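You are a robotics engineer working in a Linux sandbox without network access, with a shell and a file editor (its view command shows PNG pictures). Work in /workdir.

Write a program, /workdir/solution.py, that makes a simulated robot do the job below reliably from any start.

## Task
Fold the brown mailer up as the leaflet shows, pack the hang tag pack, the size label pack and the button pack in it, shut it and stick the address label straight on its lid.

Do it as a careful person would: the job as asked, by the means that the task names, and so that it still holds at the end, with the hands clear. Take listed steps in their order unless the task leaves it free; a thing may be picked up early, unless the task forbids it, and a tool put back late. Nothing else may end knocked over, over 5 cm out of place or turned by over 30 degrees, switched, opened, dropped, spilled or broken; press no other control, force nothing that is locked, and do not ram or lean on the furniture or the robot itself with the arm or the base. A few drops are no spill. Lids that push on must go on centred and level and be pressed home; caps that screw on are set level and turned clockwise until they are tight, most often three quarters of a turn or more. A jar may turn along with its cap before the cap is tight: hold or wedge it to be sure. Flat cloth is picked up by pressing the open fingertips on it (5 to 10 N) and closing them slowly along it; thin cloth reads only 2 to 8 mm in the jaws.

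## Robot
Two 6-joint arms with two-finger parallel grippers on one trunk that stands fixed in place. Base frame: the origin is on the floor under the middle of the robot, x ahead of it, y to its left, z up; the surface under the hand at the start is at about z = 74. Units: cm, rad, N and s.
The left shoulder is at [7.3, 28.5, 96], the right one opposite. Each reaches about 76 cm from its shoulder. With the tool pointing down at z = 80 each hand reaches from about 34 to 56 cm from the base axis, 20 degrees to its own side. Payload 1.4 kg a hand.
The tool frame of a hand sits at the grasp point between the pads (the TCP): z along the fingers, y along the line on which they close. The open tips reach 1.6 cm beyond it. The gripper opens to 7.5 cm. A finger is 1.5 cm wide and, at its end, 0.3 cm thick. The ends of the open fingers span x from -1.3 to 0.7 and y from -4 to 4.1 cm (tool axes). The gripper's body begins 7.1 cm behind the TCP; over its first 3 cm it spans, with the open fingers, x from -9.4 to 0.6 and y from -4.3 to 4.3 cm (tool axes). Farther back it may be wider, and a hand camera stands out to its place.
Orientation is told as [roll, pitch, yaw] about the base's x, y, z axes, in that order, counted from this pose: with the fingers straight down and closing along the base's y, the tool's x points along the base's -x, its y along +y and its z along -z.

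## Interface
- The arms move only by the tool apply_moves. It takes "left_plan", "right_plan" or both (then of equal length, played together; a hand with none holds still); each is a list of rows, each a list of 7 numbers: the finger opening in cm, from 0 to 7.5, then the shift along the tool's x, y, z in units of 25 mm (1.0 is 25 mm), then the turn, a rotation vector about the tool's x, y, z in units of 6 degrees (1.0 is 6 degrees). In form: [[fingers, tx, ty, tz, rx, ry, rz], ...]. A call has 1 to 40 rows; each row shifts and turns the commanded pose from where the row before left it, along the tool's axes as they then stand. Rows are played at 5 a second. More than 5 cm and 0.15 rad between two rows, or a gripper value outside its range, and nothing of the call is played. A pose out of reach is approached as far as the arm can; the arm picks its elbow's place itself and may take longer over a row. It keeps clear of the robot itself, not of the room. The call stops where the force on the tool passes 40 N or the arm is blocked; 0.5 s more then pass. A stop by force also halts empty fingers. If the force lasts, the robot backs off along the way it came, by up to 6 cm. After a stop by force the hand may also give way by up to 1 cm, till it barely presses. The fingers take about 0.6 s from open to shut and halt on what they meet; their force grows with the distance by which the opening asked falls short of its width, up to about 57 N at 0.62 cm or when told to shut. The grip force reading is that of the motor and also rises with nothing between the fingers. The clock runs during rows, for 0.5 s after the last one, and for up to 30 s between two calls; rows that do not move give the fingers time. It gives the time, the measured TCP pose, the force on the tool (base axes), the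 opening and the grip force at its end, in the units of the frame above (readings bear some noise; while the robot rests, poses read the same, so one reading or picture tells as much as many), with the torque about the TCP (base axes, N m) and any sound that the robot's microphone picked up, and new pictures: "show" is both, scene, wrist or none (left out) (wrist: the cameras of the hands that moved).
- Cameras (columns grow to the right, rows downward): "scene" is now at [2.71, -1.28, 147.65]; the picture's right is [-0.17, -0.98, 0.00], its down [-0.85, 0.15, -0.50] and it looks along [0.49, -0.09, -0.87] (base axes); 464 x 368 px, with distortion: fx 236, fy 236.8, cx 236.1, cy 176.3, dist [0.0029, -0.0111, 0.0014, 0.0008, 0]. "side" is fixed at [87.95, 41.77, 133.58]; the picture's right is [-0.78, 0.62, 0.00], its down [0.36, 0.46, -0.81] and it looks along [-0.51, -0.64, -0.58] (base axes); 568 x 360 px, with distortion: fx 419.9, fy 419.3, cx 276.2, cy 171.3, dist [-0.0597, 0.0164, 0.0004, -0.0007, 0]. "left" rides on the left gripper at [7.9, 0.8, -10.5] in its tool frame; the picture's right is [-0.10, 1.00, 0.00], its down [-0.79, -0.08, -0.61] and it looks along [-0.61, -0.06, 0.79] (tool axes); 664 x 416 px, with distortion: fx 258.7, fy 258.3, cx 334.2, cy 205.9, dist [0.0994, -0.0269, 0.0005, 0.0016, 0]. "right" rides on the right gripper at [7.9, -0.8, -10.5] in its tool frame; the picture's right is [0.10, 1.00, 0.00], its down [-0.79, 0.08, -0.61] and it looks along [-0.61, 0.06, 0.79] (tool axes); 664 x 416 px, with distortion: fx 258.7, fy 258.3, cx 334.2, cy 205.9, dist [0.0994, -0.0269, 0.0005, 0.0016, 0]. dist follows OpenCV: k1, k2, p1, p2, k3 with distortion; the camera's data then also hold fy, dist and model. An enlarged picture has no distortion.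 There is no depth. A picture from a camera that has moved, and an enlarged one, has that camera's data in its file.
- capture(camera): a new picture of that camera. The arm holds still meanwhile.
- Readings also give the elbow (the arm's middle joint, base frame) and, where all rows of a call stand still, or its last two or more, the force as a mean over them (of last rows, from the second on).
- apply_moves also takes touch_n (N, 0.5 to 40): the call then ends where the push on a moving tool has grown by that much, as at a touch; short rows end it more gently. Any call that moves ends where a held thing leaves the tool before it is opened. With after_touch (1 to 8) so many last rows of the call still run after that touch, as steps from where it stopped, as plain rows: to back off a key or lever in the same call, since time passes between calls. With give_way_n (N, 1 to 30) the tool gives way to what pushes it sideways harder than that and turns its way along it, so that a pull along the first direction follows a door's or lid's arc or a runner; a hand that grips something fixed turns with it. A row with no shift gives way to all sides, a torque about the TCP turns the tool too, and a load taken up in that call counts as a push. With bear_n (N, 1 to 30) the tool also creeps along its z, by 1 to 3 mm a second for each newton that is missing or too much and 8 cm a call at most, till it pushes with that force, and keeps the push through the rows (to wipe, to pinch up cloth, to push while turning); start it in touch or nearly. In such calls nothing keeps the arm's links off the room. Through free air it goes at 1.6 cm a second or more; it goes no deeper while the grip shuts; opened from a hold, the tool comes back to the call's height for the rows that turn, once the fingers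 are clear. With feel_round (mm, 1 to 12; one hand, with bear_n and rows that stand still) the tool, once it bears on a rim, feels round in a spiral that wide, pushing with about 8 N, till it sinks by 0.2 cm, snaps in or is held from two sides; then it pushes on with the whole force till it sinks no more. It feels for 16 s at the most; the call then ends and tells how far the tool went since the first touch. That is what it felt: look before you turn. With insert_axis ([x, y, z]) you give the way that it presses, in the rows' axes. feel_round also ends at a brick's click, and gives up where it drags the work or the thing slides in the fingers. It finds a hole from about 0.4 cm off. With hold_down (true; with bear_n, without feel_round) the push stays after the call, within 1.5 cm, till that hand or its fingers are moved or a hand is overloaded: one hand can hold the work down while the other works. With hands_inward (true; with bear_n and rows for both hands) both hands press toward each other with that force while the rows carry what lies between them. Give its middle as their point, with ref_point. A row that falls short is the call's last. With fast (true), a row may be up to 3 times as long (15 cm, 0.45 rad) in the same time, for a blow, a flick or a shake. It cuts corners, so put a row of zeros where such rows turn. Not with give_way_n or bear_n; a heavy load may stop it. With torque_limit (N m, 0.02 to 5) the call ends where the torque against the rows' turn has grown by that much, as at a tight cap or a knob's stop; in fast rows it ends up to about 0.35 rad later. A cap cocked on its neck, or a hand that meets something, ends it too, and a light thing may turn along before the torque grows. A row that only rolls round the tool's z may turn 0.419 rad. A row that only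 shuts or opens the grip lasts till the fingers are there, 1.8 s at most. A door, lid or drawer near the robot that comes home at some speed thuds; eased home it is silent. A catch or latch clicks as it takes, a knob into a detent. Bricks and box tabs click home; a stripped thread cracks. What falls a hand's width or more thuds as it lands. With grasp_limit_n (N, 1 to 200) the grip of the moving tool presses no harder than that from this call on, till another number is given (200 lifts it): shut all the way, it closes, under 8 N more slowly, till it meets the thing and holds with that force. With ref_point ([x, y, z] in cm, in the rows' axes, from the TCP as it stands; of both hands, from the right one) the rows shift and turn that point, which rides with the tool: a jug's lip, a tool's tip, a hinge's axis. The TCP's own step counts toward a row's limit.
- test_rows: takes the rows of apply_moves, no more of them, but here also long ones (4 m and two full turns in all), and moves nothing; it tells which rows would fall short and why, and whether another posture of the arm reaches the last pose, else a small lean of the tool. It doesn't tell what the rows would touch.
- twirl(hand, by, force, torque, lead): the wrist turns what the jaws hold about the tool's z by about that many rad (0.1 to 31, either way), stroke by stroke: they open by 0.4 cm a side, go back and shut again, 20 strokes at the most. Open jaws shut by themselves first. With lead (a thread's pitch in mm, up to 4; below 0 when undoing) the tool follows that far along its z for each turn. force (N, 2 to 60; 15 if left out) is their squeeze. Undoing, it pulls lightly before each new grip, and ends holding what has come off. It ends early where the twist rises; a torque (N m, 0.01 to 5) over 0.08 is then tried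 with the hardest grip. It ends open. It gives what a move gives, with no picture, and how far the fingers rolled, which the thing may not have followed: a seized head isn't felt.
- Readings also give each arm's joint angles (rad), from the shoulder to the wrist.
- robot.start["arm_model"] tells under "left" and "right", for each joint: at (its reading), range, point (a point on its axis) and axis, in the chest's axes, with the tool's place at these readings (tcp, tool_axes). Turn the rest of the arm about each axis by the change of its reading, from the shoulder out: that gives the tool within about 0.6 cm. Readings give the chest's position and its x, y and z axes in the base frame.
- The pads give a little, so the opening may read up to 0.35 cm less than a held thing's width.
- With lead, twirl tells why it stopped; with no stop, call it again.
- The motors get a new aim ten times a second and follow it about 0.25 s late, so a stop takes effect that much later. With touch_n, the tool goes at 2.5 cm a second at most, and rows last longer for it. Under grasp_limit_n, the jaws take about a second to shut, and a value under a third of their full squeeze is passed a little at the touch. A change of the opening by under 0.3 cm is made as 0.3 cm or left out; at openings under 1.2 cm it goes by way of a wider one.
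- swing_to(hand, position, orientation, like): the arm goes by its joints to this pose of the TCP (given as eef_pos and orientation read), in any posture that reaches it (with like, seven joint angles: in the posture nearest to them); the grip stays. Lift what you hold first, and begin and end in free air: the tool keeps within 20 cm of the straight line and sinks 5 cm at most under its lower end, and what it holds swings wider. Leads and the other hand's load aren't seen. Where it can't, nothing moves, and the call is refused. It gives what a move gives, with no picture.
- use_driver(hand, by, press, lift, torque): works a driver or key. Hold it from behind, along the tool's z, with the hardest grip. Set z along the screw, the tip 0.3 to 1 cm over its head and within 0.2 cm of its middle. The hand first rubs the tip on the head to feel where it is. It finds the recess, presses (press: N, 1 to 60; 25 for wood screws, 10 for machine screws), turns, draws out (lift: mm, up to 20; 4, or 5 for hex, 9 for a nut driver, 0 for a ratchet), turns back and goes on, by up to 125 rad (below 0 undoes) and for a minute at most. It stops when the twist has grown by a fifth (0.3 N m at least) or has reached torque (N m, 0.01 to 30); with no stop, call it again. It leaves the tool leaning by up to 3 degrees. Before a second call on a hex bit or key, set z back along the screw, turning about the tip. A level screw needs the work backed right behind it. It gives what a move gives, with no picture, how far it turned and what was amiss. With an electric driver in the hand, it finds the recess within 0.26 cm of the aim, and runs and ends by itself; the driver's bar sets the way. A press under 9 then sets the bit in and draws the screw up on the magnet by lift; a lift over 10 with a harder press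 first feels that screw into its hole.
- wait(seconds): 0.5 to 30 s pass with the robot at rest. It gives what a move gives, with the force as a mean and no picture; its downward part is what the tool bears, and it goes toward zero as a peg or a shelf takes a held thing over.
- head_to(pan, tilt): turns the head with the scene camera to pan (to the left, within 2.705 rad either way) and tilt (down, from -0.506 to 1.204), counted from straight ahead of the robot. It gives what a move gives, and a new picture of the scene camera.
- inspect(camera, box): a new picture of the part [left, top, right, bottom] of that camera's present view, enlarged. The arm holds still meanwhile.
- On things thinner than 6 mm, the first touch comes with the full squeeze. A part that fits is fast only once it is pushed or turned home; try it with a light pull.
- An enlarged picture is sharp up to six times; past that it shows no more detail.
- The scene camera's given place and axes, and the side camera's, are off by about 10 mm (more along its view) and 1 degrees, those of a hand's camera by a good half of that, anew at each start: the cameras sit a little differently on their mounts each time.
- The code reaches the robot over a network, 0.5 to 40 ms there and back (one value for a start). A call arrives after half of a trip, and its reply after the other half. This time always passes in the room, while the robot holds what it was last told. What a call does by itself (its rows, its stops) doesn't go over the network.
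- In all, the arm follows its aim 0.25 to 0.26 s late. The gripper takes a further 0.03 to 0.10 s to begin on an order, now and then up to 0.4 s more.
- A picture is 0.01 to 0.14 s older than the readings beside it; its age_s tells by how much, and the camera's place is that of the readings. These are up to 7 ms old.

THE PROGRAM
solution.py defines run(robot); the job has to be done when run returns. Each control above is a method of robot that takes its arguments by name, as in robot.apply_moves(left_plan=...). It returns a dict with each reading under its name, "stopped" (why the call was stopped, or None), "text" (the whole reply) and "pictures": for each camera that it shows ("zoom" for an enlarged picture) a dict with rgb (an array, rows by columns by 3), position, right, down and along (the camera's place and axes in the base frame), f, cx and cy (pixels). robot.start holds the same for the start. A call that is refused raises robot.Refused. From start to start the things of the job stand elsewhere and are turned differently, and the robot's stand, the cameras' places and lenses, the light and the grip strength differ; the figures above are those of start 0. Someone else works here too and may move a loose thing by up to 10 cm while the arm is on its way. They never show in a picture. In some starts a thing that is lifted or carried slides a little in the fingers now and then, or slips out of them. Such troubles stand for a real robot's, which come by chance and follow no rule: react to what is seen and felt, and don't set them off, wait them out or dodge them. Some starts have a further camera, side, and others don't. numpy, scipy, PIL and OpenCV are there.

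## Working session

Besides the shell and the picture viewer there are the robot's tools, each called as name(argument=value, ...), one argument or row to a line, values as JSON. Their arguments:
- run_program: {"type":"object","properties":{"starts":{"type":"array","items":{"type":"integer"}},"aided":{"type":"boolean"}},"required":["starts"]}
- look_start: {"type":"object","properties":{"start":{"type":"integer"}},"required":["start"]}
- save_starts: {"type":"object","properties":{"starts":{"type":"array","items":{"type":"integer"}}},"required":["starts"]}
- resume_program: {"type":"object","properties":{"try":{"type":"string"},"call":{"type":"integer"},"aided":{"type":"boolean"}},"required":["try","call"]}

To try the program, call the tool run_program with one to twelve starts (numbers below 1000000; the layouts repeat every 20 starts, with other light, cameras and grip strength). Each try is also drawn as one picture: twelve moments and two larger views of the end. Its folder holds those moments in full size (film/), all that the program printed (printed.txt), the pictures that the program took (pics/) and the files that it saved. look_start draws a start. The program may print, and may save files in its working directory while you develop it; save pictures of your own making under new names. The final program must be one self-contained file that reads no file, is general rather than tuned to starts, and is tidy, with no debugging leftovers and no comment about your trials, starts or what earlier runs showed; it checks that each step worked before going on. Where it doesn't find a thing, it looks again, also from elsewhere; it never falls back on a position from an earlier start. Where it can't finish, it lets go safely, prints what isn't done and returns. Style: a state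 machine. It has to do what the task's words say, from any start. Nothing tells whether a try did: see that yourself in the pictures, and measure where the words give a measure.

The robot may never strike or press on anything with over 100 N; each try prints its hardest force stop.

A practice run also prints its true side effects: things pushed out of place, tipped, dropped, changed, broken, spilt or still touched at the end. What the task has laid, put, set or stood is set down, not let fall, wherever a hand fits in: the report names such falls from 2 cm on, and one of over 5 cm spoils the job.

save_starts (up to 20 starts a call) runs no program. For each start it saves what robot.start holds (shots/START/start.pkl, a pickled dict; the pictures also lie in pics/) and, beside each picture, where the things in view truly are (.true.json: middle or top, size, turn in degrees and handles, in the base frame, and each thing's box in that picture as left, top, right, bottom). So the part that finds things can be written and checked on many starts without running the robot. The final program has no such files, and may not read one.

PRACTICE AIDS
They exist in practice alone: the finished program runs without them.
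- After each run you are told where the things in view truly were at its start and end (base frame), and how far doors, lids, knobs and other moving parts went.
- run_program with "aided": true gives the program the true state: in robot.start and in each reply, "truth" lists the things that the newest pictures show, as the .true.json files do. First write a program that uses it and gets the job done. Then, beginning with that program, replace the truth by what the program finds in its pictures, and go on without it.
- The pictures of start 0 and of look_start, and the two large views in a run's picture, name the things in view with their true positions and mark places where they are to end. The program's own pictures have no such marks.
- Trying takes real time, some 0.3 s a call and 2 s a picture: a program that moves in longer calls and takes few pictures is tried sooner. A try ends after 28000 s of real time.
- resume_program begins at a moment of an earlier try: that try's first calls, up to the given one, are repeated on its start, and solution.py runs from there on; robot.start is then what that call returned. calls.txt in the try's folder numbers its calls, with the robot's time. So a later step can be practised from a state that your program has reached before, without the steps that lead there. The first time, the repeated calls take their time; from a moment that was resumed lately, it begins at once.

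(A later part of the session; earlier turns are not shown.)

View /workdir/v/m.png

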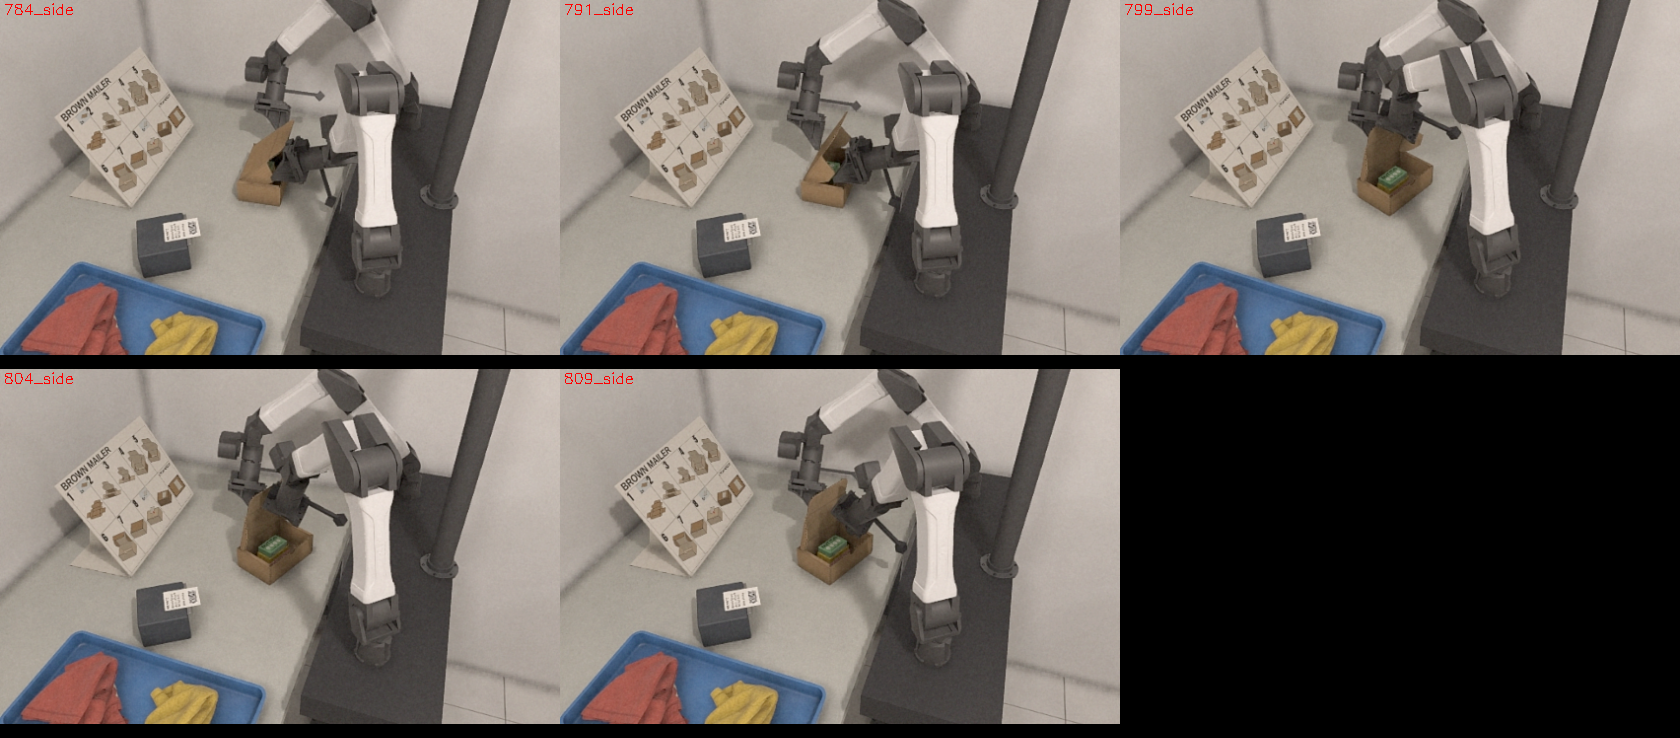

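```bash
cd /workdir; wc -l *.py
```

```text
    15 chk.py
    13 ck2.py
    36 design.py
    53 dev.py
    24 e1.py
    20 e2.py
    22 e3.py
    16 e4.py
     9 e5.py
    10 e6.py
    12 gen.py
    90 geom.py
    22 kin.py
   104 lib.py
    12 mon.py
     6 off.py
   319 p1_core.py
   238 p2_see.py
   108 p3_job.py
     1 poses.py
    16 sil.py
  1004 solution.py
    14 t.py
    11 t1.py
    10 t2.py
    17 t3.py
    19 t4.py
    12 tab.py
    11 topv.py
    59 v0.py
    43 v1.py
   285 x.py
     3 x1.py
    13 x2.py
   282 xl.py
  2929 total
```

```bash
cd /workdir; cat p1_core.py
```

```text
"""Fold a roll-end mailer, put three packs in it, shut it and stick the address label on its lid.

Lengths are in cm and angles in degrees, except for joint angles and rotation vectors (rad).
The mailer's own frame has its origin on the table under the middle of the base, u towards the
back wall, v to the left and z up.
"""
import re
from typing import NamedTuple

import cv2
import numpy as np
from scipy.spatial.transform import Rotation

TABLE = 74.0
SIDE = {"left": 1, "right": -1}
OTHER = {"left": "right", "right": "left"}
TIP = np.array([0.0, 0.0, 1.6])          # middle of the fingers' ends, in the tool frame
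UP = np.array([0.0, 0.0, 1.0])
FREE = np.zeros(3)


class Trouble(Exception):
    """A step did not work."""


# ---------------------------------------------------------------- geometry

def vec(*x):
    return np.array(x, float)


def unit(v):
    return np.asarray(v, float) / np.linalg.norm(v)


def rot(w):
    return cv2.Rodrigues(np.asarray(w, float))[0]


def rotvec(R):
    return Rotation.from_matrix(R).as_rotvec()


def cos_sin(deg):
    return np.cos(np.radians(deg)), np.sin(np.radians(deg))


def wrap(deg, period=360.0):
    return (deg + period / 2) % period - period / 2


def yawed(deg):
    return rot(vec(0, 0, np.radians(deg)))


def ahead(deg):
    """Leans a downward tool so that its tip leads towards +x."""
    return rot(vec(0, -np.radians(deg), 0))


def leftward(deg):
    """Leans a downward tool so that its tip leads towards +y."""
    return rot(vec(np.radians(deg), 0, 0))


def down(camera):
    """The tool pointing down, with its camera side facing this compass direction."""
    return yawed(camera) @ np.diag([1.0, -1.0, -1.0])


def slopes(f, x, step):
    """A function's value and its derivatives, by central differences."""
    return f(x), np.stack([(f(x + d) - f(x - d)) / (2 * d.sum()) for d in np.diag(step)], 1)


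def robust_fit(linearised, start, spread, scales, noise=0.4):
    """Gauss-Newton with a shrinking outlier scale and a Gaussian prior round the start."""
    x = np.array(start, float)
    prior = np.diag(1 / np.asarray(spread, float) ** 2)
    for scale in scales:
        e, J = linearised(x)
        w = 1 / (1 + (e / scale) ** 2) ** 2 / max(noise, 2 * scale) ** 2
        x -= np.linalg.solve(J.T @ (J * w[:, None]) + prior, J.T @ (w * e) + prior @ (x - start))
    return x


def through_pose(residual, pose_of, x):
    """Linearises a residual that depends on x only by way of a camera pose."""
    p, R = pose_of(x)
    e, by_pose = slopes(lambda d: residual(p + d[:3], rot(d[3:]) @ R), np.zeros(6), [0.06] * 3 + [0.002] * 3)
    moved = [pose_of(x + d) for d in np.eye(len(x)) * 1e-4]
    return e, by_pose @ np.array([np.r_[p1 - p, (R1 @ R.T)[[2, 0, 1], [1, 2, 0]]] for p1, R1 in moved]).T / 1e-4


# ---------------------------------------------------------------- arms

class Arm:
    """One arm's kinematics, with the errors between its motors' readings and its true pose.

    errors: six joint offsets, sag of elbow and wrist, scale of two wrist joints, a shift and a tilt
    of the whole arm, and the shift and turn of the hand camera on its mount.
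    """
    JOINTS = [0, 1, 3, 4, 5, 6]
    STIFFNESS = vec(7000, 7500, 7500, 1400, 1100, 1100)      # N cm / rad
    SPREAD = np.r_[np.radians([1.5, 1.0, 1.0, 3.5, 3.5, 3.5, 0.12, 0.25, 0.5, 0.4]), [3.0] * 3, np.radians([1.0] * 2),
                   [0.5] * 3, np.radians([1.2] * 3)]
    USUAL = np.r_[np.radians([0, 0, 0, 0, 0, 0, 0.45, -0.25]), np.zeros(13)]

    def __init__(self, model, chest):
        self.zero = vec(*model["at"])[self.JOINTS]
        self.limits = np.array(model["range"], float)[self.JOINTS]
        self.points = np.array(model["point"], float)[self.JOINTS] + chest
        self.axes = np.array([unit(model["axis"][j]) for j in self.JOINTS])
        self.tcp = vec(*model["tcp"]) + chest
        self.tool = Rotation.from_matrix(np.array(model["tool_axes"]).T).as_matrix()
        self.errors = np.zeros(len(self.SPREAD))

    def chain(self, q):
        """Tool place and axes, and each joint's point and axis, for an arm without errors."""
        R, t, points, axes = np.eye(3), np.zeros(3), [], []
        for point, axis, angle in zip(self.points, self.axes, q - self.zero):
            points.append(R @ point + t)
            axes.append(R @ axis)
            R = R @ rot(axis * angle)
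            t = points[-1] - R @ point
        return R @ self.tcp + t, R @ self.tool, np.array(points), np.array(axes)

    def bend(self, q, errors):
        """What the true joint angles have over the motors' ones."""
        p, R, points, axes = self.chain(q)
        masses = np.array([(points[2] + points[3]) / 2, points[3], points[4], p + R @ vec(-4, 0, -11)])
        load = [np.cross(masses[j - 2:] - points[j], -UP) @ axes[j] @ vec(0.1, 0.04, 0.04, 0.08)[j - 2:] for j in (2, 3)]
        wrist = errors[7] * load[1] + errors[8] * (q[3] - 0.6)
        return errors[:6] + vec(0, 0, errors[6] * load[0], wrist, errors[9] * (q[4] - 1.57), 0)

    def true_chain(self, q, errors):
        p, R, points, axes = self.chain(q + self.bend(q, errors) if errors.any() else q)
        tilt = rot(np.r_[errors[13:15], 0])
        shift = errors[10:13] + self.points[0] - tilt @ self.points[0]
        return tilt @ p + shift, tilt @ R, points @ tilt.T + shift, axes @ tilt.T

    def true_pose(self, q, errors=None):
        return self.true_chain(q, self.errors if errors is None else errors)[:2]

    def give_per_newton(self, q, part=TIP):
        """How far each joint's aim has to lead for a force at a part of the tool."""
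        p, R, points, axes = self.chain(q)
        return np.cross(axes, p + R @ part - points) / self.STIFFNESS[:, None]

    def solve(self, p, R, seed, errors=None):
        """Motor angles that put the true tool at a pose, and by how far they miss it (cm)."""
        best = None
        for q in (seed, vec(*seed[:3], 0.5, 1.57, 1.2), vec(*seed[:3], 0.5, 1.57, -1.2)):
            for _ in range(40):
                here, turned, points, axes = self.true_chain(q, self.errors if errors is None else errors)
                miss = np.r_[p - here, 20 * rotvec(R @ turned.T)]
                if np.linalg.norm(miss) < 0.005:
                    return q, 0.0
                J = np.r_[np.cross(axes, here - points).T, 20 * axes.T]
                dq = np.linalg.solve(J.T @ J + np.eye(6), J.T @ miss)
                q = np.clip(q + dq / max(1, np.abs(dq).max() / 0.4), *self.limits.T)
            if best is None or np.linalg.norm(miss) < best[1] - 0.1:
                best = q, np.linalg.norm(miss)
        return best


class Stop(NamedTuple):
    """A true tool pose with the fingers' opening and the force (N) that a part of it is to exert there. None keeps either."""
    p: np.ndarray
    R: np.ndarray
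    g: float = None
    push: np.ndarray = FREE
    part: np.ndarray = TIP


class Hands:
    """Moves both tools through stops. The joints are springs: aim = where a hand should be + give, which makes its push."""

    def __init__(self, robot):
        self.robot, self.last = robot, robot.start
        self.arm = {h: Arm(robot.start["arm_model"][h], vec(*robot.start["chest position"])) for h in SIDE}
        self.opening = {h: min(7.5, self.last[h + "_grip_width"]) for h in SIDE}
        self.want, self.give, self.sent, self.clicks = {}, {}, {}, 0
        for h in SIDE:
            self.resync(h)

    def resync(self, h):
        self.want[h], self.give[h], self.sent[h] = self.joints(h), np.zeros(6), self.reading(h)

    def settle(self, h):
        """Counts on from where the hand has got to, under the strain that it now has."""
        q = self.joints(h)
        self.want[h], self.give[h] = q, self.want[h] + self.give[h] - q

    def joints(self, h):
        """The motors' angles, taken from the pose reading, which has less noise than theirs."""
        arm, read = self.arm[h], vec(*self.last[h + "_joint angles"])[Arm.JOINTS]
        q, miss = arm.solve(*self.reading(h), read, 0 * arm.errors)
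        return q if miss < 0.05 else read

    def reading(self, h):
        turn = Rotation.from_euler("xyz", self.last[h + "_orientation"]).as_matrix()
        return vec(*self.last[h + "_eef_pos"]), turn @ down(180)

    def pose(self, h):
        return self.arm[h].true_pose(self.joints(h))

    def goal(self, h):
        return self.arm[h].true_pose(self.want[h])

    def width(self, h):
        return self.last[h + "_grip_width"]

    def force(self, h):
        """The force that the tip exerts, by how far the joints give."""
        q = self.joints(h)
        return np.linalg.lstsq(self.arm[h].give_per_newton(q), self.want[h] + self.give[h] - q, rcond=None)[0]

    def reaches(self, h, p, R, margin=0.05):
        q, miss = self.arm[h].solve(p, R, self.want[h])
        return miss < 0.05 and np.abs(self.arm[h].limits - q[:, None]).min() > margin

    def solve(self, h, p, R, seed):
        q, miss = self.arm[h].solve(p, R, seed)
        if miss > 1.0:
            raise Trouble(f"the {h} hand does not reach {np.round(p, 1)}")
        return q

    def move(self, step=2.0, turn=7.0, show="none", options=None, **ways):
        """Straight lines from stop to stop; both hands' lists are played side by side."""
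        ways = {h: way if isinstance(way, list) else [way] for h, way in ways.items()}
        tracks = {h: [(self.want[h], self.give[h], self.opening[h])] for h in ways}
        for stops in zip(*ways.values()):
            legs, count = {}, 1
            for h, (p, R, g, push, part) in zip(ways, stops):
                q, give, opening = tracks[h][-1]
                p0, R0 = self.arm[h].true_pose(q)
                more = 0 * give if push is None else self.arm[h].give_per_newton(self.arm[h].solve(p, R, q)[0], part) @ push - give
                legs[h] = p0, R0, p - p0, rotvec(R0.T @ R), give, more, opening if g is None else g
                need = max(np.linalg.norm(p - p0) / step, np.degrees(np.linalg.norm(legs[h][3])) / turn, abs(more).max() / 0.03)
                count = max(count, int(np.ceil(need - 0.05)))
            for h, (p0, R0, shift, swing, give, more, g) in legs.items():
                for k in np.arange(1, count + 1) / count:
                    tracks[h].append((self.solve(h, p0 + k * shift, R0 @ rot(k * swing), tracks[h][-1][0]), give + k * more, g))
        return self.play(tracks, show, options)

    def swing(self, **stops):
        """Goes through free air by the joints, which suits large turns of the wrist."""
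        tracks = {}
        for h, (p, R, g, *_) in stops.items():
            g = self.opening[h] if g is None else g
            tracks[h] = [(self.want[h], self.give[h], g), (self.solve(h, p, R, self.want[h]), np.zeros(6), g)]
        self.play(tracks)
        for h in stops:
            self.anchor(h)
        return self.last

    def anchor(self, h):
        """Tells the robot a free hand's aim in absolute terms, since it shifts the aim of a hand that was held back."""
        p, R = self.arm[h].chain(self.want[h])[:2]
        try:
            self.last = self.robot.swing_to(hand=h, position=p.tolist(), like=np.insert(self.want[h], 2, 0).tolist(),
                                            orientation=Rotation.from_matrix(R @ down(180).T).as_euler("xyz").tolist())
        except self.robot.Refused:
            print("   no anchor", h)
            return
        self.sent[h] = p, R
        if self.last["stopped"]:
            self.resync(h)

    def play(self, tracks, show="none", options=None):
        """Has lists of (motor angles, give, opening) played. Card slipping past a finger ends a call; then it goes on."""
        while True:
            aims = {h: (self.want[h], self.give[h], self.opening[h]) for h in SIDE}
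            rows, legs = self.rows(tracks)
            for i in range(0, len(legs), 40):
                plans = {h + "_plan": rows[h][i:i + 40] for h in rows}
                self.last = self.robot.apply_moves(show=show if i + 40 >= len(legs) else "none", **plans, **(options or {}))
                self.clicks += self.last["text"].count("click")
                if self.last["stopped"]:
                    break
            else:
                return self.last
            for h in SIDE:
                self.resync(h)
            if "left the tool" not in self.last["stopped"]:
                return self.last
            reached = legs[i + int(re.search(r"row (\d+)", self.last["stopped"])[1]) - 1]
            left = legs[-1] + 1 - reached
            tracks = {h: [(self.want[h], self.give[h], 0)] + (tracks[h][reached:] if h in tracks else [aims[h]] * left) for h in SIDE}

    def rows(self, tracks):
        """The rows for each hand, and for each row the point of the tracks that it heads for."""
        rows, owners = {h: [] for h in tracks}, []
        for i in range(1, len(next(iter(tracks.values())))):
            count = 1
            while True:
                legs = {h: self.leg(h, track[i - 1], track[i], count) for h, track in tracks.items()}
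                if all(np.linalg.norm(row[1:4]) < 1.7 and np.linalg.norm(row[4:]) < 1.4 for leg, _ in legs.values() for row in leg):
                    break
                count += 1
            owners += [i] * count
            for h, (leg, end) in legs.items():
                rows[h] += leg
                self.sent[h], (self.want[h], self.give[h], self.opening[h]) = end, tracks[h][i]
        return rows, owners

    def leg(self, h, start, end, count):
        rows, (p0, R0) = [], self.sent[h]
        q0, q1 = start[0] + start[1], end[0] + end[1]
        for k in np.arange(1, count + 1) / count:
            p, R = self.arm[h].chain(q0 + k * (q1 - q0))[:2]
            rows.append(np.r_[end[2], R0.T @ (p - p0) / 2.5, np.degrees(rotvec(R0.T @ R)) / 6].tolist())
            p0, R0 = p, R
        return rows, (p0, R0)

    def rest(self, h, g=None, rows=2, show="none", options=None):
        """Stands still, to work the fingers or to let the arm settle."""
        return self.play({h: [(self.want[h], self.give[h], self.opening[h] if g is None else g)] * (rows + 1)}, show, options)
```

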